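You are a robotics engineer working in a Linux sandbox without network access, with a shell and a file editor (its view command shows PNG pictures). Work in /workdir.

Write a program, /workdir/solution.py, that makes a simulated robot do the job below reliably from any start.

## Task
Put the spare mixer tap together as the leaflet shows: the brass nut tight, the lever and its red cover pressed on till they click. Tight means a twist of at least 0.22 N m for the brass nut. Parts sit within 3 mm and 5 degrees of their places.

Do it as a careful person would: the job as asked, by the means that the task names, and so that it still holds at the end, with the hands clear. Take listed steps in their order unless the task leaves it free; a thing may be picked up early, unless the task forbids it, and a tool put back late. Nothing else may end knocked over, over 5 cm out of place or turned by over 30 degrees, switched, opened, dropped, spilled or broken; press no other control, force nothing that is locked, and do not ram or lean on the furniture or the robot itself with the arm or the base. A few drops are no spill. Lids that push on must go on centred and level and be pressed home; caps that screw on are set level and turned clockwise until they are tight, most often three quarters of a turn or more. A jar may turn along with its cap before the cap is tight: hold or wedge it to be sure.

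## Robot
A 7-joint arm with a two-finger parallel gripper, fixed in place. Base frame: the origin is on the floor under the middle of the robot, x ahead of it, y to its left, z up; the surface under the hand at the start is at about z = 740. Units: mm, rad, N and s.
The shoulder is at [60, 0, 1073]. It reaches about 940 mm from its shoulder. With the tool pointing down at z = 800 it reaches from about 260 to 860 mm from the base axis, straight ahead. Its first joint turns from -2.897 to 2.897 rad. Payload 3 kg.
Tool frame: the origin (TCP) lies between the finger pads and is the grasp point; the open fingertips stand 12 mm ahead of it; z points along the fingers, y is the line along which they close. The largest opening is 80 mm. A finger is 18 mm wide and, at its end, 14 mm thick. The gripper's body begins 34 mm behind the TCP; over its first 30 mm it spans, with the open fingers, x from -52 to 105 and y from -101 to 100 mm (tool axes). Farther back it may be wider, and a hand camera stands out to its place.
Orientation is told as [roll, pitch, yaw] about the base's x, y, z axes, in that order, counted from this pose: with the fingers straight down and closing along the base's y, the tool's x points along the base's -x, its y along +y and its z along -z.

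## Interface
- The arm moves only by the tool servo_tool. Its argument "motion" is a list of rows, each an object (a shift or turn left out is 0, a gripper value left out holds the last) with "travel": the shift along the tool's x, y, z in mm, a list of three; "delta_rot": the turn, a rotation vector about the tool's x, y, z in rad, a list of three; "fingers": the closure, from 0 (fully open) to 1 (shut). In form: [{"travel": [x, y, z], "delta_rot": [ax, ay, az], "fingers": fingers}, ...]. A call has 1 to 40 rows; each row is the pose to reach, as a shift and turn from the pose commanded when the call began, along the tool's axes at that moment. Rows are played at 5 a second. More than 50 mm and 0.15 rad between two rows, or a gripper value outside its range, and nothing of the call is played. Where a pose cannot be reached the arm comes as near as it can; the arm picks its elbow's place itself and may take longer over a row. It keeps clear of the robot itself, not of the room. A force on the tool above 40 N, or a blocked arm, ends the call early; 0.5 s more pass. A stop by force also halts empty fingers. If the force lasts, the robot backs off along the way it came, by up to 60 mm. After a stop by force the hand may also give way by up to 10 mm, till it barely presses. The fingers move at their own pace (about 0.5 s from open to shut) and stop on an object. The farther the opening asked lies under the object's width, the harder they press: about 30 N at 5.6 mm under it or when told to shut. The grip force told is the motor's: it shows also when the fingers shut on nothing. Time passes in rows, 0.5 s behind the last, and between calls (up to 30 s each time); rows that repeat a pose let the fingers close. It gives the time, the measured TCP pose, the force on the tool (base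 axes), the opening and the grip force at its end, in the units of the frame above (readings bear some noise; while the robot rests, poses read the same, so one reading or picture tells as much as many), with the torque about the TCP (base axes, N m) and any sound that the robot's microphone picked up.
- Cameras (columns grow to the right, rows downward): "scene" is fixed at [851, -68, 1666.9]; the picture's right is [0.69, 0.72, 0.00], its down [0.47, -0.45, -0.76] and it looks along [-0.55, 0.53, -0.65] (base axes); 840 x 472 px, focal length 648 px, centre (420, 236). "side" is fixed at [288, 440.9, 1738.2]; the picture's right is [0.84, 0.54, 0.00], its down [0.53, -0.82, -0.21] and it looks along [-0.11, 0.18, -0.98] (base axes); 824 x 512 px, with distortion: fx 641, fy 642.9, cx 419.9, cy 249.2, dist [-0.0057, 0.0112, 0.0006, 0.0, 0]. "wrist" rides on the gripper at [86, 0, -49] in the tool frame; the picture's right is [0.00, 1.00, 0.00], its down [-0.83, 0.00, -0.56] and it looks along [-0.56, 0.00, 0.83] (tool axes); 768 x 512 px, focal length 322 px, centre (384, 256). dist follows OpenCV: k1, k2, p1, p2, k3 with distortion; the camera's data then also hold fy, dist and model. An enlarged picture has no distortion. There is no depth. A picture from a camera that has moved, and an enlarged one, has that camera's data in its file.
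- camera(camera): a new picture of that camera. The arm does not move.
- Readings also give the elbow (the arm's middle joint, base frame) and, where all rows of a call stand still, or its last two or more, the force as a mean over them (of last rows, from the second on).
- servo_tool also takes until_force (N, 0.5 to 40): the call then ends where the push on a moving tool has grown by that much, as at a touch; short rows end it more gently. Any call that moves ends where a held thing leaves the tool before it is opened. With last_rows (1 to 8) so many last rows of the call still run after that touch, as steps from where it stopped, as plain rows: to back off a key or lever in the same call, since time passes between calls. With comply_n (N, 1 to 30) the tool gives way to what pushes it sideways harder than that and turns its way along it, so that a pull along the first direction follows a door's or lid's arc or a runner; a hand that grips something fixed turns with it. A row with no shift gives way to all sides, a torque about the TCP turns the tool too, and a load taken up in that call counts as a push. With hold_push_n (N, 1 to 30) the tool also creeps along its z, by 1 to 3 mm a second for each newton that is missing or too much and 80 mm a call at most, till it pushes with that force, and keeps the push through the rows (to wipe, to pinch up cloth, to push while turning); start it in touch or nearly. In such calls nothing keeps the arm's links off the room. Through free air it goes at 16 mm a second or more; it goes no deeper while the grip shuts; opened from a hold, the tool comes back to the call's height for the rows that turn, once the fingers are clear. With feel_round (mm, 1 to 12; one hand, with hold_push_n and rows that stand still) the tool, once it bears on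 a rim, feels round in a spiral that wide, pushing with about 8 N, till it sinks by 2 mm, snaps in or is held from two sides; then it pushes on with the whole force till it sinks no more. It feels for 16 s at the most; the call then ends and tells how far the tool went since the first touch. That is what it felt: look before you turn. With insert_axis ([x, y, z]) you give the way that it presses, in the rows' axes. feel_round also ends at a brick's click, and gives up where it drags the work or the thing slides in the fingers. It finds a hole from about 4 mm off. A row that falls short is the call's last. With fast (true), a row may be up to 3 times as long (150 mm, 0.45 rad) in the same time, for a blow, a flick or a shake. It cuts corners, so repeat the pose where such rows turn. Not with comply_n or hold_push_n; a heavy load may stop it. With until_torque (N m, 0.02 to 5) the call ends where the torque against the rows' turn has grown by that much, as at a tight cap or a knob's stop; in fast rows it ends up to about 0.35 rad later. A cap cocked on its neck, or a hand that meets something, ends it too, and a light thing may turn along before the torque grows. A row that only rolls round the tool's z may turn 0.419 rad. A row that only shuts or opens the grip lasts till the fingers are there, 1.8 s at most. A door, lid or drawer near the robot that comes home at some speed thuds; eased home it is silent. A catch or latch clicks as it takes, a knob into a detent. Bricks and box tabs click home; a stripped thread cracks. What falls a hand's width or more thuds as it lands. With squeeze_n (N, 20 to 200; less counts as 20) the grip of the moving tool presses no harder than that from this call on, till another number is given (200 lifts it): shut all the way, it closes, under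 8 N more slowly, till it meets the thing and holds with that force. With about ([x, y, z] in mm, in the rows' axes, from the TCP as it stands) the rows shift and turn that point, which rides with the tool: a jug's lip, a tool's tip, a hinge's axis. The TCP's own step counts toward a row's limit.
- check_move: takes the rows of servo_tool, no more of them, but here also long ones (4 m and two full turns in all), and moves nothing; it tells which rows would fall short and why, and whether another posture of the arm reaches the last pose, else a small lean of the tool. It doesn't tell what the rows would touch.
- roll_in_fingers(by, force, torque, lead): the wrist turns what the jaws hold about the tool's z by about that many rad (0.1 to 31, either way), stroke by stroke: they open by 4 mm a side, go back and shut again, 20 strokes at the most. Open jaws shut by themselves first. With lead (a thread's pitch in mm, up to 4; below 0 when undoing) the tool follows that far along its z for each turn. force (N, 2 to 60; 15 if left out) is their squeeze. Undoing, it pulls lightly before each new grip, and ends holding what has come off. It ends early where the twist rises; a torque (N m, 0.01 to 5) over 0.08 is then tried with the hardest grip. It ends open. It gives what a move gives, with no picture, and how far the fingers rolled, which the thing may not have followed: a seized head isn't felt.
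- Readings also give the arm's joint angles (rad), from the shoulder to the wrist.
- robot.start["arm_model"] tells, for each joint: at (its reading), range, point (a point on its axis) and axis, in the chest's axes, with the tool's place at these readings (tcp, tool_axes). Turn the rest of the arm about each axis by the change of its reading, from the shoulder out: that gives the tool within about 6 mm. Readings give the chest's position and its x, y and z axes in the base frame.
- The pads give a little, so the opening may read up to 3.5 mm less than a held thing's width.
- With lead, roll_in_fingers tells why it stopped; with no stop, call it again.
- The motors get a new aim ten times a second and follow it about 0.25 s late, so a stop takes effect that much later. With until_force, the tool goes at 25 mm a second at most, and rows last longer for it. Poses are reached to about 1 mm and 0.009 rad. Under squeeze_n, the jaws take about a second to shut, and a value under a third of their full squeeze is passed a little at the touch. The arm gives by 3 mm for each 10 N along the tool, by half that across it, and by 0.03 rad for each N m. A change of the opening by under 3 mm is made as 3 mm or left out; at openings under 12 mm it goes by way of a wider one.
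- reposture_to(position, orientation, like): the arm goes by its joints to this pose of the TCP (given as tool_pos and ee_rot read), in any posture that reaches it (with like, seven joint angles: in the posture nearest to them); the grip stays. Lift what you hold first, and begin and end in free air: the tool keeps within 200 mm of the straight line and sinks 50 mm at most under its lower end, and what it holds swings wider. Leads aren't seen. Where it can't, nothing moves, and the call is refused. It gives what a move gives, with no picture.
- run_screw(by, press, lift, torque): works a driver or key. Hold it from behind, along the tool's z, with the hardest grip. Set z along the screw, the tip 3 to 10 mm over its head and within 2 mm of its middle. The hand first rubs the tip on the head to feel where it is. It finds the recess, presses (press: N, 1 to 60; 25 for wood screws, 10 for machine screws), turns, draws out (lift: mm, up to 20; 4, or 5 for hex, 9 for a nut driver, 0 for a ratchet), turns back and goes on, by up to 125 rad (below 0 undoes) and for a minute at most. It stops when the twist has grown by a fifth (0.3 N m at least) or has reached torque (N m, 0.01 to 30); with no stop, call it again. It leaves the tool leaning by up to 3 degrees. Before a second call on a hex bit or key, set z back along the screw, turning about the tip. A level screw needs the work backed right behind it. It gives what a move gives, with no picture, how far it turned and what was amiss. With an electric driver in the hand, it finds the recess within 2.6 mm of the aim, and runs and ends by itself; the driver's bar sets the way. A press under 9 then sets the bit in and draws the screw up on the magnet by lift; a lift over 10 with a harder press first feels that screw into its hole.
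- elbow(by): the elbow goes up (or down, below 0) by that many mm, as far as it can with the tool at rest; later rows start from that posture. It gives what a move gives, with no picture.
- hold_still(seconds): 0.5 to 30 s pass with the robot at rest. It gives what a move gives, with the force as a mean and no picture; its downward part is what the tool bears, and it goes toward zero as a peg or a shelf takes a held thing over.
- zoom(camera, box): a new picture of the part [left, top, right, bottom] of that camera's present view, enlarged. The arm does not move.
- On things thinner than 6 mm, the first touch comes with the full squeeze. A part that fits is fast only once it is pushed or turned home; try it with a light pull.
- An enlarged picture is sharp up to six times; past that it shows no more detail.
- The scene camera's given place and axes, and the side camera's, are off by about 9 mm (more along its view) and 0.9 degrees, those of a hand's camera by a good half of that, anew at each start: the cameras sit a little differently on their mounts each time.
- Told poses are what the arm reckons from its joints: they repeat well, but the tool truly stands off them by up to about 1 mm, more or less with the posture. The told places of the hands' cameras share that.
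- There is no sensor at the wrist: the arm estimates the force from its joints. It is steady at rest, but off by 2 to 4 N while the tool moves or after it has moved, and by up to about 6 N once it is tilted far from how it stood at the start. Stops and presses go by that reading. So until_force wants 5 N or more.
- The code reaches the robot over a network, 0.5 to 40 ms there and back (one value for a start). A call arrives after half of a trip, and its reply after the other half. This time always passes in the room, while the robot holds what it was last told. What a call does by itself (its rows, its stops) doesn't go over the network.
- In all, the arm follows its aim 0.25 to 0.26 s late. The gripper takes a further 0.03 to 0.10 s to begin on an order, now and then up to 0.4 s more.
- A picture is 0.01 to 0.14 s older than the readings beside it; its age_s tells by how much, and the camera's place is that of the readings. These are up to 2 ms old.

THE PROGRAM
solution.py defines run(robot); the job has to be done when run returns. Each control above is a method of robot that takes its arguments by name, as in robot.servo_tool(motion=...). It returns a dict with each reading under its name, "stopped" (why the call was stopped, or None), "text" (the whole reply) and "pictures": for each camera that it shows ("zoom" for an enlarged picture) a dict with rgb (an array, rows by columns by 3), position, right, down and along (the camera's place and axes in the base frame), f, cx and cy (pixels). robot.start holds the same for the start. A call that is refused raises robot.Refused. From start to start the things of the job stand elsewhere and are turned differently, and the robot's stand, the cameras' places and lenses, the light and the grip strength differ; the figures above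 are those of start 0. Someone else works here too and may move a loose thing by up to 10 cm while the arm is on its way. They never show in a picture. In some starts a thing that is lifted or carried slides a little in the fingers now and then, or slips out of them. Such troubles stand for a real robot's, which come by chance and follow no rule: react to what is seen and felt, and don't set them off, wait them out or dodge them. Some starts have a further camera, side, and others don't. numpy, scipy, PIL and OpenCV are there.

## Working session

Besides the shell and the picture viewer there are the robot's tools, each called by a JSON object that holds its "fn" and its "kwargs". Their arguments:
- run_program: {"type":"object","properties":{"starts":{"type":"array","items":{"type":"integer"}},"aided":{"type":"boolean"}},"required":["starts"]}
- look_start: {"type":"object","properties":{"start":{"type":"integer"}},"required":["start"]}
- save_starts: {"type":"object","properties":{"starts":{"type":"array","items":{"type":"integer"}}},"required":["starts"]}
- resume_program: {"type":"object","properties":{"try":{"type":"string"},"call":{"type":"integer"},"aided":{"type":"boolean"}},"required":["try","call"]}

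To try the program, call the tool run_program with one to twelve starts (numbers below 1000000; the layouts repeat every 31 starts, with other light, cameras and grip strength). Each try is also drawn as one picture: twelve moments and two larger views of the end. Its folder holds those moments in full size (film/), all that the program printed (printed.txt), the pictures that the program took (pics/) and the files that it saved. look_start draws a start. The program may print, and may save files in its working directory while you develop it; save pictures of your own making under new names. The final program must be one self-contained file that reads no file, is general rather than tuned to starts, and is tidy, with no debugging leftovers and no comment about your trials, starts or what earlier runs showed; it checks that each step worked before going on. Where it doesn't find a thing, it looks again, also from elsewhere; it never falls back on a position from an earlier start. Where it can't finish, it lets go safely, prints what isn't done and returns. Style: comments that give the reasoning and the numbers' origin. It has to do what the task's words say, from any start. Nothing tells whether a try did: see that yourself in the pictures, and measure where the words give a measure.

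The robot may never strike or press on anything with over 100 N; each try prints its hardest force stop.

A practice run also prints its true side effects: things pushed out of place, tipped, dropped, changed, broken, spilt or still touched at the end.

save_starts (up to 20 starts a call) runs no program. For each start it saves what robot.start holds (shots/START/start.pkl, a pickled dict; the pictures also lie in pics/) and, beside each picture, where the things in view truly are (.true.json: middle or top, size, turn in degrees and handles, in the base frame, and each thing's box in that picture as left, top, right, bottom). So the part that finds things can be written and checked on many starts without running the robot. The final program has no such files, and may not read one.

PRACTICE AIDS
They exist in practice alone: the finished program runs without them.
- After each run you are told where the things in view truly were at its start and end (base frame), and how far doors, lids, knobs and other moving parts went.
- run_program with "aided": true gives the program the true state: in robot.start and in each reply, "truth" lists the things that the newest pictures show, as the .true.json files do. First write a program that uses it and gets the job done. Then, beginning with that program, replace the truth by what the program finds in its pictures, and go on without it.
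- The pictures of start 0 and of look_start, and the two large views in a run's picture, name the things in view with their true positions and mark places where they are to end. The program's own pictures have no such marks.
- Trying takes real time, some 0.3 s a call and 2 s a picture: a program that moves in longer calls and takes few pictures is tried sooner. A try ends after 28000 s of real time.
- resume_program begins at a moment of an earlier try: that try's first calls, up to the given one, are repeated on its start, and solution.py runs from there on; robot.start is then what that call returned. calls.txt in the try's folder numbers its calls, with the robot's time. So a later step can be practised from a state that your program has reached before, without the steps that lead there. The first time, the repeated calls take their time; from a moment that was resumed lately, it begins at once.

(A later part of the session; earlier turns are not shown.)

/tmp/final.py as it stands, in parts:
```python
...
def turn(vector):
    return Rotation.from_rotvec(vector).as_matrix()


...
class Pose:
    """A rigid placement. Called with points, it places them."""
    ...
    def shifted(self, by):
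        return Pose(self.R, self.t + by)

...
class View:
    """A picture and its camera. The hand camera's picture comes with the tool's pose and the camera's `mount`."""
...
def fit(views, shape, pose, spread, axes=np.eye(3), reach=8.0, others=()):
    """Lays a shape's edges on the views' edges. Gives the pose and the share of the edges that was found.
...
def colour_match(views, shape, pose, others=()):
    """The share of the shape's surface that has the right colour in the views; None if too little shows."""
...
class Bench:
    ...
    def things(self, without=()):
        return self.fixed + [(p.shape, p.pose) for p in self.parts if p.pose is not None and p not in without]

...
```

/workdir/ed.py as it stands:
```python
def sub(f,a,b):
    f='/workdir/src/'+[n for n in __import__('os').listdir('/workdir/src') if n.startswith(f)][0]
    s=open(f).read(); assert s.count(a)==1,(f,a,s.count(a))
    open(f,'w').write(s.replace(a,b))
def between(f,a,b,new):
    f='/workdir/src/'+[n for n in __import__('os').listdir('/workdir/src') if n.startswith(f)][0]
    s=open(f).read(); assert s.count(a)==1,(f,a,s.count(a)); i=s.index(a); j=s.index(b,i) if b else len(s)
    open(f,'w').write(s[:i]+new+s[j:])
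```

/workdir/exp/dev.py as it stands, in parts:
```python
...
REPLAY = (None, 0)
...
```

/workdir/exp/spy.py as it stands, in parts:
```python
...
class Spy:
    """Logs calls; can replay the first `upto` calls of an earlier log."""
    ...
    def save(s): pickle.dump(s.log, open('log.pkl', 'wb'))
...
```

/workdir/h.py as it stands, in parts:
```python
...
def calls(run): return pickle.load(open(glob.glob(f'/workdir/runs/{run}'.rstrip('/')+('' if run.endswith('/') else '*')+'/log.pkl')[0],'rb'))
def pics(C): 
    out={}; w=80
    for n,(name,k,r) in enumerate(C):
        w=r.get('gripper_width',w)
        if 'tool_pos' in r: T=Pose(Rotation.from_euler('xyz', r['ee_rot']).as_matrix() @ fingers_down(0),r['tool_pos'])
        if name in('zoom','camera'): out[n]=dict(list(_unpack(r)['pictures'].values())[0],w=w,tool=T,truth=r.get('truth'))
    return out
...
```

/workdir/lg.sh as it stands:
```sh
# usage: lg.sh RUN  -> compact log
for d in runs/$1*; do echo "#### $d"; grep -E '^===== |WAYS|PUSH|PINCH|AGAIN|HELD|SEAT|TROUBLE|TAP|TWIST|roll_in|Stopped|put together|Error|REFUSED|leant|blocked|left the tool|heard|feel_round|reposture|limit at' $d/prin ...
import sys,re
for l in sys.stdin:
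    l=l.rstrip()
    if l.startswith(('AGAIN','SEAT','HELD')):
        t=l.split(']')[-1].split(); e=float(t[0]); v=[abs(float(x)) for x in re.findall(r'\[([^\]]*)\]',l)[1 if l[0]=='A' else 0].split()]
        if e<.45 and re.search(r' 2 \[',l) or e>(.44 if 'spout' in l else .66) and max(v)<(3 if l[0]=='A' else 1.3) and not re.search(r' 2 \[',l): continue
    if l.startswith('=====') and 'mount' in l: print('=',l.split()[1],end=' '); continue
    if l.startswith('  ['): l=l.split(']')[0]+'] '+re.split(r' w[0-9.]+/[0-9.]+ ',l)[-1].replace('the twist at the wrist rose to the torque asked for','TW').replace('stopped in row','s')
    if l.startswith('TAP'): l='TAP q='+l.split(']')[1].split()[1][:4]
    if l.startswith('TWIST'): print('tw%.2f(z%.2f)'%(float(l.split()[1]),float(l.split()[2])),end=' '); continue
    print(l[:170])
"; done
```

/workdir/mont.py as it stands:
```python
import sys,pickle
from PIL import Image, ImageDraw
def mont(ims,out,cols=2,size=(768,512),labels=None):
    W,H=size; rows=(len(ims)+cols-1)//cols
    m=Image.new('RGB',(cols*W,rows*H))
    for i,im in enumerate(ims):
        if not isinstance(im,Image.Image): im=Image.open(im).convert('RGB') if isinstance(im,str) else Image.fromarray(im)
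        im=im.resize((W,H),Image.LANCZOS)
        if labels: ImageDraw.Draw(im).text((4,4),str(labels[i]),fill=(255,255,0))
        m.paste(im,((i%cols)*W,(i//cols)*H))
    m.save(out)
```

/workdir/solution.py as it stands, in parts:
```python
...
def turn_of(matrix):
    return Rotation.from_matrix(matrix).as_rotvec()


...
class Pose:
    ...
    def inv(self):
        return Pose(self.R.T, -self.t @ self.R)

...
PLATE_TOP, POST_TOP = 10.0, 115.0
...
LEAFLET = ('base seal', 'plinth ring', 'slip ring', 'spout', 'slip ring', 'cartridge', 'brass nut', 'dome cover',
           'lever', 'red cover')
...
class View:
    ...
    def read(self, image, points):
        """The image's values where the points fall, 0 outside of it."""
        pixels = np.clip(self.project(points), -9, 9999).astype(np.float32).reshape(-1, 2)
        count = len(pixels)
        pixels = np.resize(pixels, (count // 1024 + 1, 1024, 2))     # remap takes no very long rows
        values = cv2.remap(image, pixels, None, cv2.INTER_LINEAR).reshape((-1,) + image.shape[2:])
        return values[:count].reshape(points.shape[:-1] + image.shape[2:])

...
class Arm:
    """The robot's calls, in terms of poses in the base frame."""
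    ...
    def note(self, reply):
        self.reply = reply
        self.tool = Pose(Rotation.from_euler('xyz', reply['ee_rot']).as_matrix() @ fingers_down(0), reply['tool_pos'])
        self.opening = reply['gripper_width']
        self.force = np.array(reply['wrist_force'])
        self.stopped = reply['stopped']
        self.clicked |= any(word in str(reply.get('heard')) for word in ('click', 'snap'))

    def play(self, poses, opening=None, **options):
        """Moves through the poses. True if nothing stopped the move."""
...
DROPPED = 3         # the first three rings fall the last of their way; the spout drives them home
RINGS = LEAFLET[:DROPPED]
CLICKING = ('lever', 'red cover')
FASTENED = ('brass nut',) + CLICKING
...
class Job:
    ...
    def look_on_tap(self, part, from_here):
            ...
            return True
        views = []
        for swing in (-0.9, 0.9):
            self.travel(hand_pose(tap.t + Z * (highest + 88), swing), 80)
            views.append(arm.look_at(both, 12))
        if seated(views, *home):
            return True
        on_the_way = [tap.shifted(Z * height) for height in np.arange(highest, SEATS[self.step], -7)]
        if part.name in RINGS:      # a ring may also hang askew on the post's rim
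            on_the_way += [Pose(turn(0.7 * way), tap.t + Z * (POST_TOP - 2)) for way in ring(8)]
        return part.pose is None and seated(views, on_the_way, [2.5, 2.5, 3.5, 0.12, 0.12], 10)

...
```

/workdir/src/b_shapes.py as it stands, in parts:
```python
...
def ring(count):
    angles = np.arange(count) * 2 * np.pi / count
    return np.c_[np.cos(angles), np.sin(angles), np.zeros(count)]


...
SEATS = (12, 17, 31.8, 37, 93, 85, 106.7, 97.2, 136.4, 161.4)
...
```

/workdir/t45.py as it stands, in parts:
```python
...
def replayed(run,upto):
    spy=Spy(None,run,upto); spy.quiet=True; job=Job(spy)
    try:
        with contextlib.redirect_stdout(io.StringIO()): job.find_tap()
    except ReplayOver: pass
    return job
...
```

{"fn": "run_program", "kwargs": {"starts": [217,219,221,223,225,229]}}

```text
start 217: the program ran to its end; ended at 1308 s after 606 calls; force stops 0; side effects: none; picture: runs/035_start217/film.png
truly, at the start (base frame, mm): base seal middle [57.0, 570.0, 762.0], turned 3.0 degrees; plinth ring middle [447.0, 564.0, 747.0], turned 13.0 degrees; slip ring middle [52.0, 660.0, 762.0], turned 3.0 degrees; swivel spout middle [202.0, 659.0, 775.0], turned 82.0 degrees; slip ring middle [47.0, 750.0, 762.0], turned 3.0 degrees; tap cartridge middle [468.0, 688.0, 774.0], turned -149.0 degrees; dome cover middle [375.0, 662.0, 758.0], turned -22.0 degrees; brass nut middle [212.0, 482.0, 748.0], turned -83.0 degrees; spare tap lever middle [368.0, 798.0, 758.0], turned 177.0 degrees; screw cover middle [343.0, 595.0, 746.0], turned -159.0 degrees
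truly, at the end (base frame, mm): base seal middle [230.0, 618.0, 754.0], turned 22.0 degrees; plinth ring middle [230.0, 617.0, 764.0], turned 66.0 degrees; slip ring middle [231.0, 618.0, 774.0], turned -47.0 degrees; swivel spout middle [156.0, 618.0, 819.0], turned 0.0 degrees; slip ring middle [230.0, 618.0, 835.0], turned 100.0 degrees; tap cartridge middle [230.0, 618.0, 859.0], turned -131.0 degrees; dome cover middle [230.0, 618.0, 856.0], turned -23.0 degrees; brass nut middle [230.0, 618.0, 855.0], turned -105.0 degrees; spare tap lever middle [192.0, 617.0, 895.0], turned 2.0 degrees; screw cover middle [230.0, 618.0, 908.0], turned -113.0 degrees; tap parts board middle [7.0, 658.0, 766.0], turned 3.0 degrees; tap leaflet middle [230.0, 937.0, 873.0], turned 0.0 degrees
====================================================================================================================================================================================================================================================================================================================================================================================================================================================================================================================================================================================================================================================================================================================================================================================================================================================================================================================================================================================================================================================================================================================================================================================================================================================================================================================================================================================================================================================================================================================================================================================================================================================================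===============================================================================================================================================================================================================================================================================================================================================================================================================================================================================================================================================================================================================================================================================================================================================================================================================================================================================================================================

start 219: the program ran to its end; ended at 901 s after 438 calls; force stops 0; side effects: none; picture: runs/035_start219/film.png
truly, at the start (base frame, mm): base seal middle [38.0, 625.0, 762.0], turned 19.0 degrees; plinth ring middle [166.0, 794.0, 747.0], turned 112.0 degrees; slip ring middle [10.0, 710.0, 762.0], turned 19.0 degrees; swivel spout middle [-131.0, 570.0, 760.0], turned 125.0 degrees; slip ring middle [-19.0, 795.0, 762.0], turned 19.0 degrees; tap cartridge middle [336.0, 553.0, 774.0], turned 68.0 degrees; dome cover middle [435.0, 620.0, 758.0], turned 8.0 degrees; brass nut middle [152.0, 561.0, 748.0], turned -114.0 degrees; spare tap lever middle [427.0, 729.0, 758.0], turned -125.0 degrees; screw cover middle [321.0, 739.0, 746.0], turned 76.0 degrees
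truly, at the end (base frame, mm): base seal middle [180.0, 668.0, 754.0], turned -4.0 degrees; plinth ring middle [180.0, 668.0, 764.0], turned 109.0 degrees; slip ring middle [180.0, 668.0, 774.0], turned 32.0 degrees; swivel spout middle [106.0, 668.0, 819.0], turned 0.0 degrees; slip ring middle [180.0, 668.0, 835.0], turned 3.0 degrees; tap cartridge middle [180.0, 668.0, 859.0], turned 84.0 degrees; dome cover middle [180.0, 668.0, 856.0], turned 47.0 degrees; brass nut middle [180.0, 668.0, 855.0], turned -135.0 degrees; spare tap lever middle [142.0, 667.0, 895.0], turned 1.0 degrees; screw cover middle [180.0, 668.0, 908.0], turned 84.0 degrees; tap parts board middle [-33.0, 696.0, 766.0], turned 19.0 degrees; tap leaflet middle [273.0, 979.0, 873.0], turned -2.0 degrees
=======================================================================================================================================================================================================================================================================================================================================================================================================================================================================================================================================================================================================================================================================================================================================================================================================================================================================================================================================================================================================================================================================================================================================================================================================================================================================================================================================================================================================================================================================================================================================================================================================================================================================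============================================================================================================================================================================================================================================================================================================================================================================================================================================================================================================================================================================================================================================================================================================================================================================================================================================================================================================================

start 221: the program ran to its end; ended at 703 s after 333 calls; force stops 0; side effects: none; picture: runs/035_start221/film.png
truly, at the start (base frame, mm): base seal middle [544.0, 182.0, 762.0], turned -78.0 degrees; plinth ring middle [834.0, -87.0, 747.0], turned -158.0 degrees; slip ring middle [632.0, 201.0, 762.0], turned -78.0 degrees; swivel spout middle [467.0, 160.0, 771.0], turned 98.0 degrees; slip ring middle [720.0, 220.0, 762.0], turned -78.0 degrees; tap cartridge middle [782.0, -188.0, 774.0], turned 177.0 degrees; dome cover middle [556.0, -71.0, 758.0], turned 58.0 degrees; brass nut middle [783.0, 21.0, 748.0], turned 63.0 degrees; spare tap lever middle [686.0, -209.0, 758.0], turned 60.0 degrees; screw cover middle [483.0, -172.0, 746.0], turned -74.0 degrees
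truly, at the end (base frame, mm): base seal middle [668.0, 21.0, 754.0], turned -89.0 degrees; plinth ring middle [668.0, 20.0, 764.0], turned -164.0 degrees; slip ring middle [668.0, 20.0, 774.0], turned -91.0 degrees; swivel spout middle [668.0, 94.0, 819.0], turned -90.0 degrees; slip ring middle [668.0, 20.0, 835.0], turned -84.0 degrees; tap cartridge middle [668.0, 20.0, 859.0], turned -167.0 degrees; dome cover middle [658.0, 12.0, 871.0], turned 68.0 degrees; brass nut middle [668.0, 20.0, 855.0], turned -108.0 degrees; spare tap lever middle [686.0, -209.0, 758.0], turned 60.0 degrees; screw cover middle [483.0, -172.0, 746.0], turned -74.0 degrees
====================================================================================================================================================================================================================================================================================================================================================================================================================================================================================================================================================================================================================================================================================================================================================================================================================================================================================================================================================================================================================================================================================================================================================================================================================================================================================================================================================================================================================================================================================================================================================================================================================================================================================================================================================================================================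===============================================================================================================================================================================================================================================================================================================================================================================================================================================================================================================================================================================================================================================================================================================================================================================================

start 223: the program ran to its end; ended at 1034 s after 469 calls; force stops 0; side effects: none; picture: runs/035_start223/film.png
truly, at the start (base frame, mm): base seal middle [83.0, 575.0, 762.0], turned -4.0 degrees; plinth ring middle [306.0, 482.0, 747.0], turned -133.0 degrees; slip ring middle [89.0, 665.0, 762.0], turned -4.0 degrees; swivel spout middle [296.0, 476.0, 771.0], turned 172.0 degrees; slip ring middle [96.0, 754.0, 762.0], turned -4.0 degrees; tap cartridge middle [416.0, 721.0, 774.0], turned 47.0 degrees; dome cover middle [329.0, 371.0, 758.0], turned 129.0 degrees; brass nut middle [213.0, 727.0, 748.0], turned -105.0 degrees; spare tap lever middle [435.0, 588.0, 758.0], turned 7.0 degrees; screw cover middle [526.0, 713.0, 746.0], turned 141.0 degrees; tap parts board middle [45.0, 668.0, 766.0], turned -4.0 degrees; rail knob middle [-145.0, 578.0, 752.0], turned 0.0 degrees; cutlery pot middle [-175.0, 673.0, 787.0], turned 0.0 degrees; rail knob middle [-205.0, 578.0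, 752.0], turned 0.0 degrees
truly, at the end (base frame, mm): base seal middle [230.0, 618.0, 754.0], turned 0.0 degrees; plinth ring middle [230.0, 618.0, 764.0], turned 107.0 degrees; slip ring middle [231.0, 618.0, 774.0], turned 93.0 degrees; swivel spout middle [156.0, 618.0, 819.0], turned 0.0 degrees; slip ring middle [230.0, 618.0, 835.0], turned -15.0 degrees; tap cartridge middle [231.0, 618.0, 859.0], turned 59.0 degrees; dome cover middle [230.0, 618.0, 856.0], turned 153.0 degrees; brass nut middle [230.0, 618.0, 855.0], turned 68.0 degrees; spare tap lever middle [193.0, 617.0, 895.0], turned 1.0 degrees; screw cover middle [231.0, 618.0, 908.0], turned 157.0 degrees; tap parts board middle [44.0, 668.0, 766.0], turned -4.0 degrees; tap leaflet middle [270.0, 936.0, 873.0], turned 0.0 degrees
===========================================================================================================================================================================================================================================================================================================================================================================================================================================================================================================================================================================================================================================================================================================================================================================================================================================================================================================================================================================================================================================================================================================================================================================================================================================================================================================================================================================================================================================================================================================================================================================================================================================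========================================================================================================================================================================================================================================================================================================================================================================================================================================================================================================================================================================================================================================================================================================================================================================================================================================================================================================================================================

start 225: the program ran to its end; ended at 1239 s after 573 calls; force stops 0; side effects: none; picture: runs/035_start225/film.png
truly, at the start (base frame, mm): base seal middle [57.0, 564.0, 762.0], turned 7.0 degrees; plinth ring middle [189.0, 516.0, 747.0], turned -81.0 degrees; slip ring middle [46.0, 654.0, 762.0], turned 7.0 degrees; swivel spout middle [-119.0, 689.0, 773.0], turned -85.0 degrees; slip ring middle [36.0, 743.0, 762.0], turned 7.0 degrees; tap cartridge middle [389.0, 628.0, 774.0], turned 129.0 degrees; dome cover middle [386.0, 530.0, 758.0], turned -126.0 degrees; brass nut middle [302.0, 733.0, 748.0], turned -108.0 degrees; spare tap lever middle [270.0, 534.0, 758.0], turned 92.0 degrees; screw cover middle [292.0, 795.0, 746.0], turned 94.0 degrees
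truly, at the end (base frame, mm): base seal middle [180.0, 668.0, 755.0], turned -4.0 degrees; plinth ring middle [180.0, 669.0, 764.0], turned -71.0 degrees; slip ring middle [180.0, 668.0, 774.0], turned 27.0 degrees; swivel spout middle [106.0, 668.0, 819.0], turned 0.0 degrees; slip ring middle [180.0, 669.0, 835.0], turned -176.0 degrees; tap cartridge middle [181.0, 668.0, 859.0], turned 149.0 degrees; dome cover middle [180.0, 668.0, 856.0], turned -136.0 degrees; brass nut middle [180.0, 668.0, 855.0], turned 33.0 degrees; spare tap lever middle [143.0, 668.0, 895.0], turned 0.0 degrees; screw cover middle [181.0, 668.0, 908.0], turned 105.0 degrees; tap parts board middle [3.0, 649.0, 766.0], turned 6.0 degrees; tap leaflet middle [119.0, 952.0, 873.0], turned 1.0 degrees
======================================================================================================================================================================================================================================================================================================================================================================================================================================================================================================================================================================================================================================================================================================================================================================================================================================================================================================================================================================================================================================================================================================================================================================================================================================================================================================================================================================================================================================================================================================================================================================================================================================================================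=============================================================================================================================================================================================================================================================================================================================================================================================================================================================================================================================================================================================================================================================================================================================================================================================================================================================================================================================

start 229: the program ran to its end; ended at 882 s after 421 calls; force stops 0; side effects: none; picture: runs/035_start229/film.png
truly, at the start (base frame, mm): base seal middle [-2.0, 526.0, 762.0], turned -8.0 degrees; plinth ring middle [332.0, 434.0, 747.0], turned -31.0 degrees; slip ring middle [11.0, 615.0, 762.0], turned -8.0 degrees; swivel spout middle [-155.0, 545.0, 760.0], turned 122.0 degrees; slip ring middle [24.0, 704.0, 762.0], turned -8.0 degrees; tap cartridge middle [242.0, 730.0, 774.0], turned -107.0 degrees; dome cover middle [486.0, 595.0, 758.0], turned 133.0 degrees; brass nut middle [335.0, 606.0, 748.0], turned 152.0 degrees; spare tap lever middle [181.0, 508.0, 758.0], turned 16.0 degrees; screw cover middle [324.0, 777.0, 746.0], turned -19.0 degrees; rail knob middle [-216.0, 540.0, 752.0], turned -14.0 degrees; tap parts board middle [-34.0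, 621.0, 766.0], turned -8.0 degrees; rail knob middle [-255.0, 578.0, 752.0], turned 0.0 degrees; cutlery pot middle [-225.0, 673.0, 787.0], turned 0.0 degrees
truly, at the end (base frame, mm): base seal middle [180.0, 617.0, 754.0], turned -24.0 degrees; plinth ring middle [180.0, 619.0, 764.0], turned -18.0 degrees; slip ring middle [181.0, 618.0, 774.0], turned -27.0 degrees; swivel spout middle [106.0, 617.0, 819.0], turned 1.0 degrees; slip ring middle [180.0, 618.0, 835.0], turned 176.0 degrees; tap cartridge middle [180.0, 617.0, 859.0], turned -124.0 degrees; dome cover middle [180.0, 618.0, 856.0], turned 159.0 degrees; brass nut middle [180.0, 618.0, 855.0], turned 142.0 degrees; spare tap lever middle [142.0, 618.0, 895.0], turned -1.0 degrees; screw cover middle [180.0, 617.0, 908.0], turned -13.0 degrees; tap leaflet middle [60.0, 888.0, 873.0], turned 3.0 degrees; tap parts board middle [-34.0, 621.0, 766.0], turned -8.0 degrees
================================================================================================================================================================================================================================================================================================================================================================================================================================================================================================================================================================================================================================================================================================================================================================================================================================================================================================================================================================================================================================================================================================================================================================================================================================================================================================================================================================================================================================================================================================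===================================================================================================================================================================================================================================================================================================================================================================================================================================================================================================================================================================================================================================================================================================================================================================================================================================================================================================================================================================================================================================================================================================
```

```bash
cd /workdir && sh lg.sh 035_start221 | cut -c1-190 | tail -45; tail -c 6000 runs/035_start221/printed.txt | grep -v '^=====*$' | grep -v miss | cut -c1-250 | tail -30; ls runs/035_start221/pics | tail -5
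```

```text
#### runs/035_start221
TAP q=0.81
= 0 = 1 = 2 TROUBLE forced drop slip ring 6 17 [-171.33  -31.49  139.91]
  [72] heard: thud
TROUBLE the slip ring slipped in the fingers
WAYS slip ring [(1, 0.96, 0.0, [632.0, 199.0, 765.0]), (1, 0.96, 0.0, [632.0, 199.0, 765.0]), (1, 0.96, 0.0, [632.0, 199.0, 765.0]), (1, 0.96, 0.0, [632.0, 199.0, 765.0])
= 2 ===== 3 slip ring [ 500.74 -312.01  741.1 ] [ 0. -0. 12.] 72.2
= 3 TROUBLE forced drop spout 33 38 [-18.34 -10.25 177.  ]
= 4 = 5 = 6   [200] s 5: the held thing left the tool; the commanded pose is now the measured one
TROUBLE the brass nut slipped in the fingers
TROUBLE forced drop brass nut 24 25 [ 355.63 -135.55   40.9 ]
WAYS brass nut [(1, 0.92, 0.0, [777.0, 20.0, 748.0]), (1, 0.92, 0.0, [777.0, 20.0, 748.0]), (1, 0.42, 3.13, [777.0, 20.0, 747.0]), (1, 0.41, 3.13, [777.0, 20.0, 747.0])]
= 6   [240] fingers rolled: 17.977 | strokes: 7
  [246] fingers rolled: 1.117 | strokes: 3 | stopped: TW
tw0.78(z0.05) = 7 TROUBLE forced drop dome cover 15 16 [  0.  -0. 193.]
TROUBLE the dome cover slipped in the fingers
WAYS dome cover [(0, 0.32, 1.17, [505.0, 170.0, 775.0]), (0, 0.21, 1.3, [506.0, 169.0, 793.0]), (0, 0.21, 1.52, [509.0, 177.0, 791.0]), (0, 0.21, 1.35, [510.0, 174.0, 793
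WAYS dome cover [(0, 0.21, 1.41, [286.0, 322.0, 770.0]), (0, 0.21, 1.4, [286.0, 328.0, 771.0]), (0, 0.14, 1.74, [286.0, 324.0, 770.0]), (0, 0.13, 1.2, [284.0, 329.0, 777.
Stopped: the dome cover wasn't found. Not done: dome cover, lever, red cover.
WAYS dome cover [(0, 0.32, 1.17, [505.0, 170.0, 775.0]), (0, 0.21, 1.3, [506.0, 169.0, 793.0]), (0, 0.21, 1.52, [509.0, 177.0, 791.0]), (0, 0.21, 1.35, [510.0, 174.0, 793.0])]
  [312] t645.2 7  [429.8 283.6 1080.2] [0.003 -0.005 0.657] F[-1.0 -0.1 -0.7] T[-0.12 -0.05 0.22] w80.1/0.1 
  [313] pic
  [314] t648.2 12  [718.6 192.0 1078.3] [0.002 0.007 0.283] F[-0.7 0.3 -0.8] T[-0.15 0.06 0.04] w80.1/0.1 
  [315] pic
  [316] t651.9 15  [382.8 149.3 1080.1] [0.005 -0.002 -1.066] F[0.9 0.0 -1.4] T[0.04 0.01 0.14] w80.1/0.1 
  [317] pic
  [318] t654.9 12  [415.5 12.0 1079.4] [0.003 0.006 0.037] F[-0.3 0.4 -0.6] T[-0.08 0.03 0.08] w80.1/0.1 
  [319] t656.0 elbow by=400 [415.5 11.9 1079.3] [0.004 0.005 0.035] F[-0.3 -0.1 -0.4] T[-0.01 0.16 0.01] w80.1/0.1 out of reach approached as far as the arm can: row 1
  [320] pic
  [321] t659.0 12  [392.1 -126.5 1080.7] [-0.002 0.007 1.131] F[-0.1 1.2 -1.0] T[-0.19 0.03 0.1] w80.1/0.0 
  [322] t660.2 elbow by=400 [391.9 -126.8 1080.7] [0.0 0.007 1.131] F[-0.1 1.6 -1.6] T[-0.11 -0.07 0.17] w80.1/0.0 out of reach approached as far as the arm can: row 1
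  [323] pic
  [324] t663.6 14  [730.6 -146.4 1082.0] [0.007 -0.004 -0.218] F[-0.5 -0.4 -0.5] T[-0.01 -0.1 0.19] w80.1/0.1 
  [325] pic
  [326] t666.9 13  [437.6 -274.5 1081.0] [0.0 0.002 -0.621] F[-0.6 0.7 -1.0] T[-0.03 -0.02 0.13] w80.1/0.1 
  [327] pic
FOUND dome cover False None
FOUND lever False (np.float64(1.16), array([ 705.04, -176.81,  739.59]), 0.0)
FOUND red cover False (np.float64(1.15), array([ 482.97, -172.56,  740.01]), 0.0)
FOUND dome cover True (np.float64(0.83), array([302.85, 327.69, 766.34]), 1.37)
  [328] t684.5 20  [375.3 167.0 1076.5] [-0.004 0.009 1.485] F[-0.4 -0.3 -0.8] T[-0.02 -0.12 0.05] w80.1/0.1 
  [329] pic
  [330] t687.8 13  [102.9 353.1 1081.7] [0.002 -0.003 0.448] F[0.0 0.6 -1.7] T[-0.05 0.0 -0.01] w80.1/0.0 
  [331] t689.0 elbow by=400 [103.1 353.3 1081.5] [0.002 -0.003 0.45] F[-0.8 1.1 -1.3] T[-0.09 0.12 0.06] w80.1/0.0 out of reach approached as far as the arm can: row 1
  [332] pic
WAYS dome cover [(0, 0.21, 1.41, [286.0, 322.0, 770.0]), (0, 0.21, 1.4, [286.0, 328.0, 771.0]), (0, 0.14, 1.74, [286.0, 324.0, 770.0]), (0, 0.13, 1.2, [284.0, 329.0, 777.0])]
Stopped: the dome cover wasn't found. Not done: dome cover, lever, red cover.
  [333] t702.8 2  [102.9 353.2 1081.5] [0.002 -0.003 0.45] F[-0.6 1.0 -1.2] T[-0.07 0.12 0.06] w80.1/0.2 
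real 893.7443742752075
369_zoom.png
372_zoom.json
372_zoom.png
375_zoom.json
375_zoom.png
```

```bash
cd /workdir && grep -hE 'TROUBLE' runs/035_*/printed.txt | sed 's/forced drop \([a-z ]*\).*/forced drop \1/' | sort | uniq -c | sort -rn
```

```text
      9 TROUBLE the slip ring slipped in the fingers
      8 TROUBLE forced drop slip ring 
      5 TROUBLE the dome cover slipped in the fingers
      5 TROUBLE the cartridge slipped in the fingers
      5 TROUBLE forced drop spout 
      5 TROUBLE forced drop brass nut 
      4 TROUBLE forced drop dome cover 
      4 TROUBLE forced drop cartridge 
      3 TROUBLE the spout slipped in the fingers
      3 TROUBLE the red cover slipped in the fingers
      3 TROUBLE the brass nut slipped in the fingers
      3 TROUBLE the base seal slipped in the fingers
      2 TROUBLE the plinth ring slipped in the fingers
      2 TROUBLE the lever slipped in the fingers
      2 TROUBLE forced drop red cover 
      2 TROUBLE forced drop plinth ring 
      2 TROUBLE forced drop base seal 
      1 TROUBLE the spout lies 10 mm from where it was
      1 TROUBLE the red cover isn't where it was
      1 TROUBLE the fingers didn't get hold of the lever
      1 TROUBLE forced drop lever 
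```

```bash
cd /workdir && grep -v miss runs/035_start221/printed.txt | awk '/forced drop dome/{f=1} f' | cut -c1-230 | head -48; grep -n 'zoom' runs/035_start221/calls.txt | sed -n '/27[0-9]\|28[0-9]/p' | head; ls runs/035_start221/pics | tail -50 | tr '\n' ' '
```

```text
TROUBLE forced drop dome cover 15 16 [  0.  -0. 193.]
  [288] t586.3 18  [668.2 20.5 932.5] [0.0 0.004 0.031] F[-0.4 -0.9 -0.8] T[0.0 -0.12 -0.01] w63.7/0.0 
  [289] t587.8 3  [668.2 20.5 932.5] [0.0 0.004 0.031] F[-0.5 -0.8 -0.8] T[0.0 -0.12 -0.01] w0.0/28.3 
TROUBLE the dome cover slipped in the fingers
  [290] t589.3 3  [668.2 20.5 932.6] [0.0 0.004 0.031] F[-0.5 -0.9 -0.8] T[0.0 -0.12 -0.02] w73.1/0.1 
  [291] t591.5 8  [667.9 20.2 992.3] [0.0 0.004 0.031] F[0.6 -0.1 -1.4] T[0.09 0.16 0.06] w73.1/0.2 
  [292] t594.4 12  [668.2 20.4 951.4] [0.0 -0.002 -0.868] F[-0.2 0.0 0.1] T[-0.13 -0.04 0.03] w80.1/0.0 
  [293] pic
  [294] t598.7 18  [668.2 20.9 952.5] [-0.001 -0.001 0.936] F[0.5 0.1 -0.4] T[0.01 0.06 0.0] w80.1/0.1 
  [295] pic
SEAT dome cover 2 [0.35 0.08 0.84] [-0.21  0.59 -0.  ] 0.24 0.6759424209594727
SEAT dome cover 2 [-4.04 -4.75 22.93] [ 6.87 -0.34  0.01] 0.33 0.4895336627960205
SEAT dome cover 2 [-3.65 -2.49 17.29] [ 1.67  2.53 -0.19] 0.33 0.5836060047149658
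SEAT dome cover 2 [-3.7  -2.59 17.39] [ 1.18  3.14 -0.04] 0.34 0.5881230235099792
SEAT dome cover 2 [-3.32 -4.04  7.55] [ 4.61 -0.68 -0.09] 0.32 0.7420778274536133
  [296] t603.9 17  [584.5 303.2 1080.4] [0.0 0.0 0.524] F[0.7 -0.6 -0.1] T[0.06 0.23 0.13] w80.1/0.1 
  [297] pic
  [298] t606.2 8  [464.8 163.5 1079.7] [-0.002 0.002 0.389] F[-0.3 0.1 0.0] T[0.06 0.02 0.07] w80.1/0.0 
  [299] pic
  [300] t608.2 7  [494.4 14.1 1079.7] [0.005 0.003 0.033] F[0.2 0.5 -0.3] T[-0.19 0.13 0.07] w80.1/0.1 
  [301] pic
  [302] t610.6 9  [706.0 21.6 1080.9] [0.002 -0.004 0.025] F[-1.4 0.9 -0.3] T[-0.28 -0.09 0.03] w80.1/0.1 
  [303] pic
  [304] t613.4 11  [474.9 -136.3 1080.7] [-0.007 -0.002 -0.309] F[0.6 -0.6 -0.7] T[0.03 0.1 0.2] w80.1/0.0 
  [305] pic
  [306] t615.7 8  [603.9 -268.1 1079.3] [0.005 0.004 -0.454] F[-0.2 0.3 0.2] T[-0.08 -0.03 -0.01] w80.1/0.1 
  [307] pic
FOUND dome cover False None
FOUND lever False (np.float64(1.14), array([ 704.9 , -176.94,  739.64]), 0.0)
FOUND red cover False (np.float64(1.13), array([ 483.2 , -172.79,  739.85]), 0.0)
FOUND dome cover True (np.float64(0.29), array([489.21, 165.85, 768.7 ]), 1.57)
  [308] t627.2 11  [454.8 -18.3 1079.3] [0.0 -0.002 -0.061] F[-0.2 -1.3 -0.7] T[0.11 -0.03 -0.07] w80.1/0.1 
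  [309] pic
  [310] t630.0 11  [334.7 279.8 1078.7] [-0.007 0.004 0.797] F[0.8 -0.1 -0.3] T[0.0 0.08 0.19] w80.1/0.0 
  [311] pic
WAYS dome cover [(0, 0.32, 1.17, [505.0, 170.0, 775.0]), (0, 0.21, 1.3, [506.0, 169.0, 793.0]), (0, 0.21, 1.52, [509.0, 177.0, 791.0]), (0, 0.21, 1.35, [510.0, 174.0, 793.0])]
  [312] t645.2 7  [429.8 283.6 1080.2] [0.003 -0.005 0.657] F[-1.0 -0.1 -0.7] T[-0.12 -0.05 0.22] w80.1/0.1 
  [313] pic
  [314] t648.2 12  [718.6 192.0 1078.3] [0.002 0.007 0.283] F[-0.7 0.3 -0.8] T[-0.15 0.06 0.04] w80.1/0.1 
  [315] pic
  [316] t651.9 15  [382.8 149.3 1080.1] [0.005 -0.002 -1.066] F[0.9 0.0 -1.4] T[0.04 0.01 0.14] w80.1/0.1 
  [317] pic
  [318] t654.9 12  [415.5 12.0 1079.4] [0.003 0.006 0.037] F[-0.3 0.4 -0.6] T[-0.08 0.03 0.08] w80.1/0.1 
  [319] t656.0 elbow by=400 [415.5 11.9 1079.3] [0.004 0.005 0.035] F[-0.3 -0.1 -0.4] T[-0.01 0.16 0.01] w80.1/0.1 out of reach approached as far as the arm can: row 1
  [320] pic
  [321] t659.0 12  [392.1 -126.5 1080.7] [-0.002 0.007 1.131] F[-0.1 1.2 -1.0] T[-0.19 0.03 0.1] w80.1/0.0 
  [322] t660.2 elbow by=400 [391.9 -126.8 1080.7] [0.0 0.007 1.131] F[-0.1 1.6 -1.6] T[-0.11 -0.07 0.17] w80.1/0.0 out of reach approached as far as the arm can: row 1
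  [323] pic
146:146 277.3 s zoom
148:148 281.2 s zoom
282:282 573.6 s zoom
250_zoom.json 250_zoom.png 253_zoom.json 253_zoom.png 255_zoom.json 255_zoom.png 258_zoom.json 258_zoom.png 267_zoom.json 267_zoom.png 322_zoom.json 322_zoom.png 333_zoom.json 333_zoom.png 335_zoom.json 335_zoom.png 338_zoom.json 338_zoom.png 340_zoom.json 340_zoom.png 342_zoom.json 342_zoom.png 344_zoom.json 344_zoom.png 346_zoom.json 346_zoom.png 348_zoom.json 348_zoom.png 350_zoom.json 350_zoom.png 352_zoom.json 352_zoom.png 355_zoom.json 355_zoom.png 357_zoom.json 357_zoom.png 359_zoom.json 359_zoom.png 362_zoom.json 362_zoom.png 365_zoom.json 365_zoom.png 367_zoom.json 367_zoom.png 369_zoom.json 369_zoom.png 372_zoom.json 372_zoom.png 375_zoom.json 375_zoom.png 
```

```bash
cd /workdir && cat h.py t45.py t46.py | head -80
```

```text
import pickle,time,glob,json,sys,os
from mont import mont
for _f in sorted(glob.glob('/workdir/src/[a-k]_*.py')): exec(compile(open(_f).read(),_f,'exec'))
np.set_printoptions(suppress=True,precision=2,linewidth=200)
def load(run): return pickle.load(open(glob.glob(f'/workdir/runs/{run}'.rstrip('/')+('' if run.endswith('/') else '*')+'/log.pkl')[0],'rb'))
def dots(im,uv,col=(0,255,0),r=12):
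    for p in uv:
        if np.all(abs(p)<5000): cv2.circle(im,(int(round(p[0]*16)),int(round(p[1]*16))),r,col,-1,cv2.LINE_AA,4)
def overlay(view,items,im=None,gain=1):
    im=np.clip(view.rgb.astype(float)*gain,0,255).astype(np.uint8) if im is None else im
    for k,(shape,pose) in enumerate(items):
        c=gather(view,shape,pose,1.5,[it for j,it in enumerate(items) if j!=k])
        if len(c.points):
            m=c.matched(.45); uv=view.project(c.points); dots(im,uv[m>.4],(0,255,0)); dots(im,uv[m<=.4],(255,0,0))
    return im
def mount_from_dev(he):
    he=np.array(he,float); return MOUNT@Pose(turn(he[3:]).T,he[:3])
TN={'screw cover':'red cover','swivel spout':'spout','spare tap lever':'lever','tap cartridge':'cartridge'}
exec(open('/workdir/exp/spy.py').read())
def calls(run): return pickle.load(open(glob.glob(f'/workdir/runs/{run}'.rstrip('/')+('' if run.endswith('/') else '*')+'/log.pkl')[0],'rb'))
def pics(C): 
    out={}; w=80
    for n,(name,k,r) in enumerate(C):
        w=r.get('gripper_width',w)
        if 'tool_pos' in r: T=Pose(Rotation.from_euler('xyz', r['ee_rot']).as_matrix() @ fingers_down(0),r['tool_pos'])
        if name in('zoom','camera'): out[n]=dict(list(_unpack(r)['pictures'].values())[0],w=w,tool=T,truth=r.get('truth'))
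    return out
def camera_of(p): return Pose(Rotation.from_matrix(np.c_[p['right'],p['down'],p['along']]).as_matrix(),p['position'])
def dataset():
    D=pickle.load(open('/workdir/data.pkl','rb')); cal=pickle.load(open('/workdir/cal.pkl','rb'))
    for s,d in D.items():
        R,t,p,y,b=cal[s]; d['mount']=Pose(R,t); d['tap']=standing(p,y); d['bench']=b
        for pic in d['survey']+d['post']: pic['tool']=camera_of(pic)@MOUNT.inv()
        d['views']=[View(pic,b,d['mount']) for pic in d['survey']]; d['pviews']=[View(pic,b,d['mount']) for pic in d['post']]
    del D[5]
    return D
from h import *
import io,contextlib
def replayed(run,upto):
    spy=Spy(None,run,upto); spy.quiet=True; job=Job(spy)
    try:
        with contextlib.redirect_stdout(io.StringIO()): job.find_tap()
    except ReplayOver: pass
    return job
if __name__=='__main__':
    job=replayed('022_start34',40); print(job.bench.tap.t, job.bench.missing())
    P=pics(calls('022_start34'))
    for ns in ([107,109,111,113,115,117,136,138,140,142,144,146],):
        for p in job.bench.parts: p.pose=None
        t0=time.time(); job.bench.survey([View(P[n],job.arm.bench,job.arm.mount) for n in ns]); print(time.time()-t0)
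from h import *
import io,contextlib
for s,d in dataset().items():
    B=Bench(d['tap']); t0=time.time()
    with contextlib.redirect_stdout(io.StringIO()): B.survey(d['views'])
    o=pickle.load(open(f'/tmp/bench{s}.pkl','rb'))
    print(s,B.missing(),len(B.fixed),len(o['fixed']),[round(float(np.linalg.norm((p.pose.t-q[1])[:2])),0) for p,q in zip(B.parts,o['parts']) if p.pose is not None],round(time.time()-t0),flush=True)
```

```bash
cd /workdir && export OMP_NUM_THREADS=1 && cat > t76.py <<'EOF'
from t45 import *
P=pics(calls('035_start221'))
cv2.imwrite('/tmp/a.png',np.hstack([P[293]['rgb'],P[295]['rgb']])[...,::-1])
EOF
python t76.py
```

```text
(no output)
```

View /tmp/a.png

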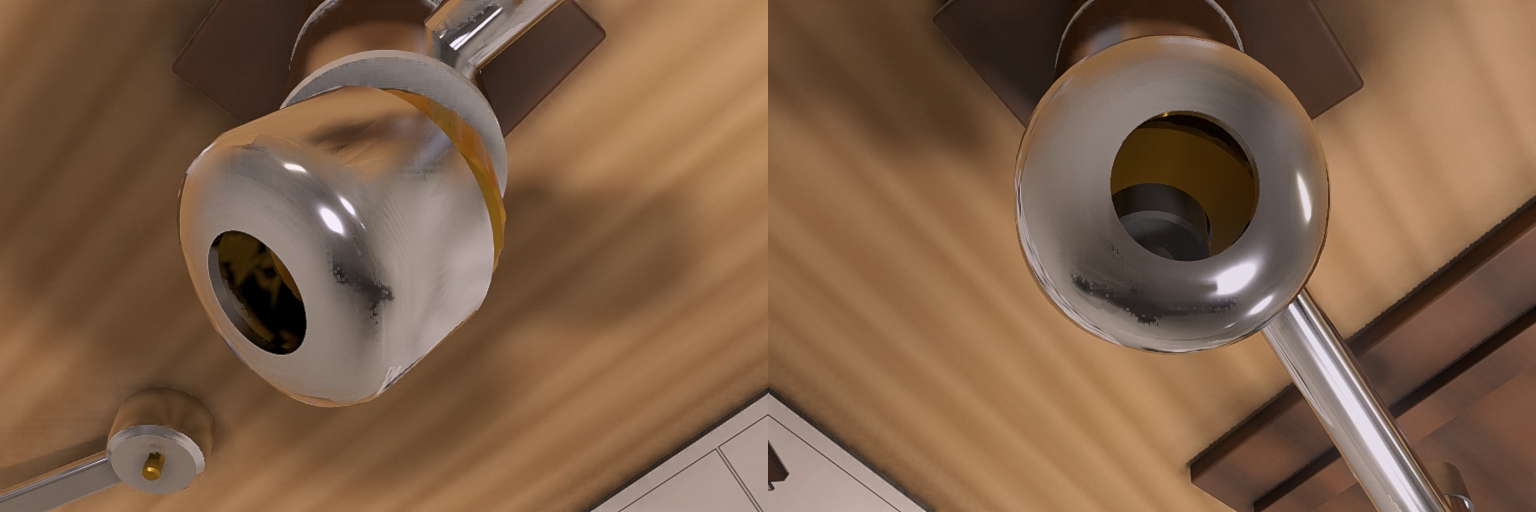

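```bash
cd /workdir && export OMP_NUM_THREADS=1 && cat > t77.py <<'EOF'
from t45 import *
job=replayed('035_start221',40); B=job.bench; tap=B.tap
P=pics(calls('035_start221'))
views=[View(P[n],job.arm.bench,job.arm.mount) for n in (293,295)]
for k in range(7): B.parts[k].pose=tap.shifted(Z*SEATS[k]); B.parts[k].fitted=True
part=B.parts[7]; others=B.things([part])
for tilt,drop in ((0.45,9),(0.45,4),(0.7,2),(0.35,6)):
  print(tilt,drop)
  for way in ring(8):
    g=Pose(turn(tilt*way),tap.t+Z*(part.recipe.entry-drop))
    t0=time.time()
    pose,e=fit(views,part.shape,g,[2.5,2.5,3.5,.12,.12,0],tap.R,10,others)
    if e>.35: print('  ',pose(part.shape.middle),pose.t-tap.t,round(pose.tilt,2),round(e,2),colour_match(views,part.shape,pose,others),time.time()-t0)
EOF
python t77.py
```

```text
0.45 9
   [666.23  17.05 871.08] [ -5.45  -1.42 113.71] 0.25 0.36 0.6051549911499023 0.24317264556884766
   [666.62  23.88 872.05] [ -3.63  -4.57 116.1 ] 0.47 0.36 0.693424642086029 0.2291879653930664
   [658.53  21.98 871.7 ] [ -1.87  -3.06 116.02] 0.5 0.36 0.5849946141242981 0.19746613502502441
   [658.24  16.31 870.63] [ -0.84  -2.69 115.11] 0.52 0.45 0.8059693574905396 0.23884844779968262
   [658.41  12.75 870.43] [ -1.15  -0.96 116.15] 0.65 0.86 0.9861392974853516 0.19163155555725098
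0.45 4
   [657.6   21.18 872.85] [ -2.54  -4.68 117.55] 0.55 0.37 0.5968856811523438 0.1818392276763916
   [656.97  16.83 872.64] [ -1.91  -2.69 117.19] 0.53 0.45 0.7733975052833557 0.2471930980682373
   [658.41  12.76 870.48] [ -1.16  -0.94 116.2 ] 0.65 0.86 0.986072301864624 0.19483733177185059
0.7 2
   [656.39  17.43 872.01] [ -1.16  -2.98 117.37] 0.61 0.42 0.7277829051017761 0.23206591606140137
   [658.45  12.83 870.62] [ -1.01  -0.73 116.48] 0.66 0.89 0.9836220741271973 0.20253229141235352
0.35 6
   [666.24  17.11 871.35] [ -5.34  -1.55 113.94] 0.24 0.36 0.6046243906021118 0.22349834442138672
   [657.11  16.91 873.17] [ -2.19  -2.71 117.47] 0.5 0.42 0.768436074256897 0.2523651123046875
   [661.69  14.73 872.91] [ -1.98  -3.37 115.68] 0.28 0.36 0.755479633808136 0.21185994148254395
```

```bash
cd /workdir && export OMP_NUM_THREADS=1 && cat > /tmp/e2.py <<'EOF'
import sys; sys.path.insert(0,'/workdir')
from ed import *
sub('h','''        if part.name in RINGS:      # a ring may also hang askew on the post's rim
            on_the_way += [Pose(turn(0.7 * way), tap.t + Z * (POST_TOP - 2)) for way in ring(8)]
''','''        if part.round:      # it may also hang askew on what should have guided it
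            on_the_way += [Pose(turn(0.7 * way), tap.t + Z * (part.recipe.entry - 3)) for way in ring(8)]
''')
sub('h','''RINGS = LEAFLET[:DROPPED]
''','')
EOF
python /tmp/e2.py; grep -n RINGS src/*.py; sed -n '285,296p' runs/035_start221/calls.txt
cat > exp/stress_replay.py <<'EOF'

_run = run
def run(robot):
    spy = Spy(robot, *REPLAY); t0 = time.time()
    rng = np.random.default_rng(int(abs(hash(tuple(spy.start['joint angles']))) % 10**6))
    dropped = set(); play = Arm.play; init = Job.__init__; J = []
    def init2(s, r): init(s, r); J.append(s)
    def play2(arm, poses, opening=None, **o):
        job = J[0]
        if spy.n < REPLAY[1] and job.part is not None and len(poses) > 12 and not o and id(job.part) not in dropped and rng.random() < 0.4:
            dropped.add(id(job.part)); k = int(rng.integers(1, len(poses)))
            print('TROUBLE forced drop', job.part.name, k, len(poses), job.bench.tap.inv()(poses[k].t))
            steps = [arm.tool.inv() @ p for p in (poses + poses[-1:] * 3)[:k + 3]]
            if len(steps) <= 40 and all(np.linalg.norm(turn_of(s.R)) < 2.9 for s in steps):
                rows = [dict(travel=s.t.tolist(), delta_rot=turn_of(s.R).tolist(), **({'fingers': max(0., 1 - (arm.opening + 7) / 80)} if j >= k - 1 else {})) for j, s in enumerate(steps)]
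                arm.note(arm.robot.servo_tool(motion=rows)); play(arm, [arm.tool] * 3, 0); return False
        return play(arm, poses, opening, **o)
    Job.__init__ = init2; Arm.play = play2
    try: _run(spy)
    except Exception:
        import traceback; print(traceback.format_exc())
    finally:
        spy.save(); print('real', time.time() - t0); print('=' * 2500)
EOF
(cat src/[a-h]_*.py exp/spy.py exp/stress_replay.py; echo "REPLAY=('035_start221',295)") > solution.py; python -c "import ast;ast.parse(open('solution.py').read())"
```

```text
285 578.8 s servo_tool
286 580.2 s servo_tool
287 582.1 s servo_tool
288 586.3 s servo_tool
289 587.8 s servo_tool
290 589.3 s servo_tool
291 591.5 s servo_tool
292 594.4 s servo_tool
293 594.5 s zoom
294 598.7 s servo_tool
295 598.7 s zoom
296 603.9 s servo_tool
```

{"fn": "resume_program", "kwargs": {"try": "035_start221", "call": 295}}

```text
start 221: the program ran to its end; ended at 886 s after 118 calls; force stops 0; side effects: none; picture: runs/036_start221/film.png
truly, at the start (base frame, mm): base seal middle [544.0, 182.0, 762.0], turned -78.0 degrees; plinth ring middle [834.0, -87.0, 747.0], turned -158.0 degrees; slip ring middle [632.0, 201.0, 762.0], turned -78.0 degrees; swivel spout middle [467.0, 160.0, 771.0], turned 98.0 degrees; slip ring middle [720.0, 220.0, 762.0], turned -78.0 degrees; tap cartridge middle [782.0, -188.0, 774.0], turned 177.0 degrees; dome cover middle [556.0, -71.0, 758.0], turned 58.0 degrees; brass nut middle [783.0, 21.0, 748.0], turned 63.0 degrees; spare tap lever middle [686.0, -209.0, 758.0], turned 60.0 degrees; screw cover middle [483.0, -172.0, 746.0], turned -74.0 degrees
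truly, at the end (base frame, mm): base seal middle [668.0, 21.0, 754.0], turned -89.0 degrees; plinth ring middle [668.0, 20.0, 764.0], turned -164.0 degrees; slip ring middle [668.0, 20.0, 774.0], turned -91.0 degrees; swivel spout middle [668.0, 94.0, 819.0], turned -90.0 degrees; slip ring middle [668.0, 20.0, 835.0], turned -84.0 degrees; tap cartridge middle [668.0, 20.0, 859.0], turned -167.0 degrees; dome cover middle [668.0, 21.0, 856.0], turned 63.0 degrees; brass nut middle [668.0, 20.0, 855.0], turned -108.0 degrees; spare tap lever middle [668.0, 58.0, 895.0], turned -90.0 degrees; screw cover middle [668.0, 20.0, 908.0], turned -50.0 degrees; tap parts board middle [622.0, 245.0, 766.0], turned -78.0 degrees; tap leaflet middle [987.0, 20.0, 873.0], turned -90.0 degrees
====================================================================================================================================================================================================================================================================================================================================================================================================================================================================================================================================================================================================================================================================================================================================================================================================================================================================================================================================================================================================================================================================================================================================================================================================================================================================================================================================================================================================================================================================================================================================================================================================================================================================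===============================================================================================================================================================================================================================================================================================================================================================================================================================================================================================================================================================================================================================================================================================================================================================================================================================================================================================================================
```

```bash
cd /workdir; sh lg.sh 036 | cut -c1-190 | awk '/forced drop dome/{f=1} f'; grep -c MISMATCH runs/036*/printed.txt
```

```text
tw0.78(z0.05) = 7 TROUBLE forced drop dome cover 15 16 [  0.  -0. 193.]
TROUBLE the dome cover slipped in the fingers
SEAT dome cover 2 [-1.02 -0.73 19.24] [ -4.02 -41.75  87.59] 0.89 0.9835357666015625
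WAYS dome cover [(0, 0.33, 1.17, [505.0, 171.0, 776.0]), (0, 0.24, 1.99, [509.0, 173.0, 775.0]), (0, 0.23, 1.28, [506.0, 171.0, 792.0]), (0, 0.22, 1.35, [511.0, 174.0, 79
WAYS dome cover [(0, 0.24, 1.57, [280.0, 407.0, 771.0]), (0, 0.23, 1.57, [280.0, 407.0, 771.0]), (0, 0.23, 1.57, [280.0, 407.0, 770.0]), (0, 0.13, 1.4, [278.0, 407.0, 773
===== 7 dome cover [479.95  -6.74 740.  ] [ 0.48  0.37 24.01] 73.4
= 7 = 8   [386] heard: snap | s 15: FORCE
SEAT lever 2 [ 0.05 -0.32  0.1 ] [-0.09  0.02 -0.22] 0.69 0.8765303492546082
= 9   [410] heard: snap | s 12: FORCE
The tap is put together.
0
```

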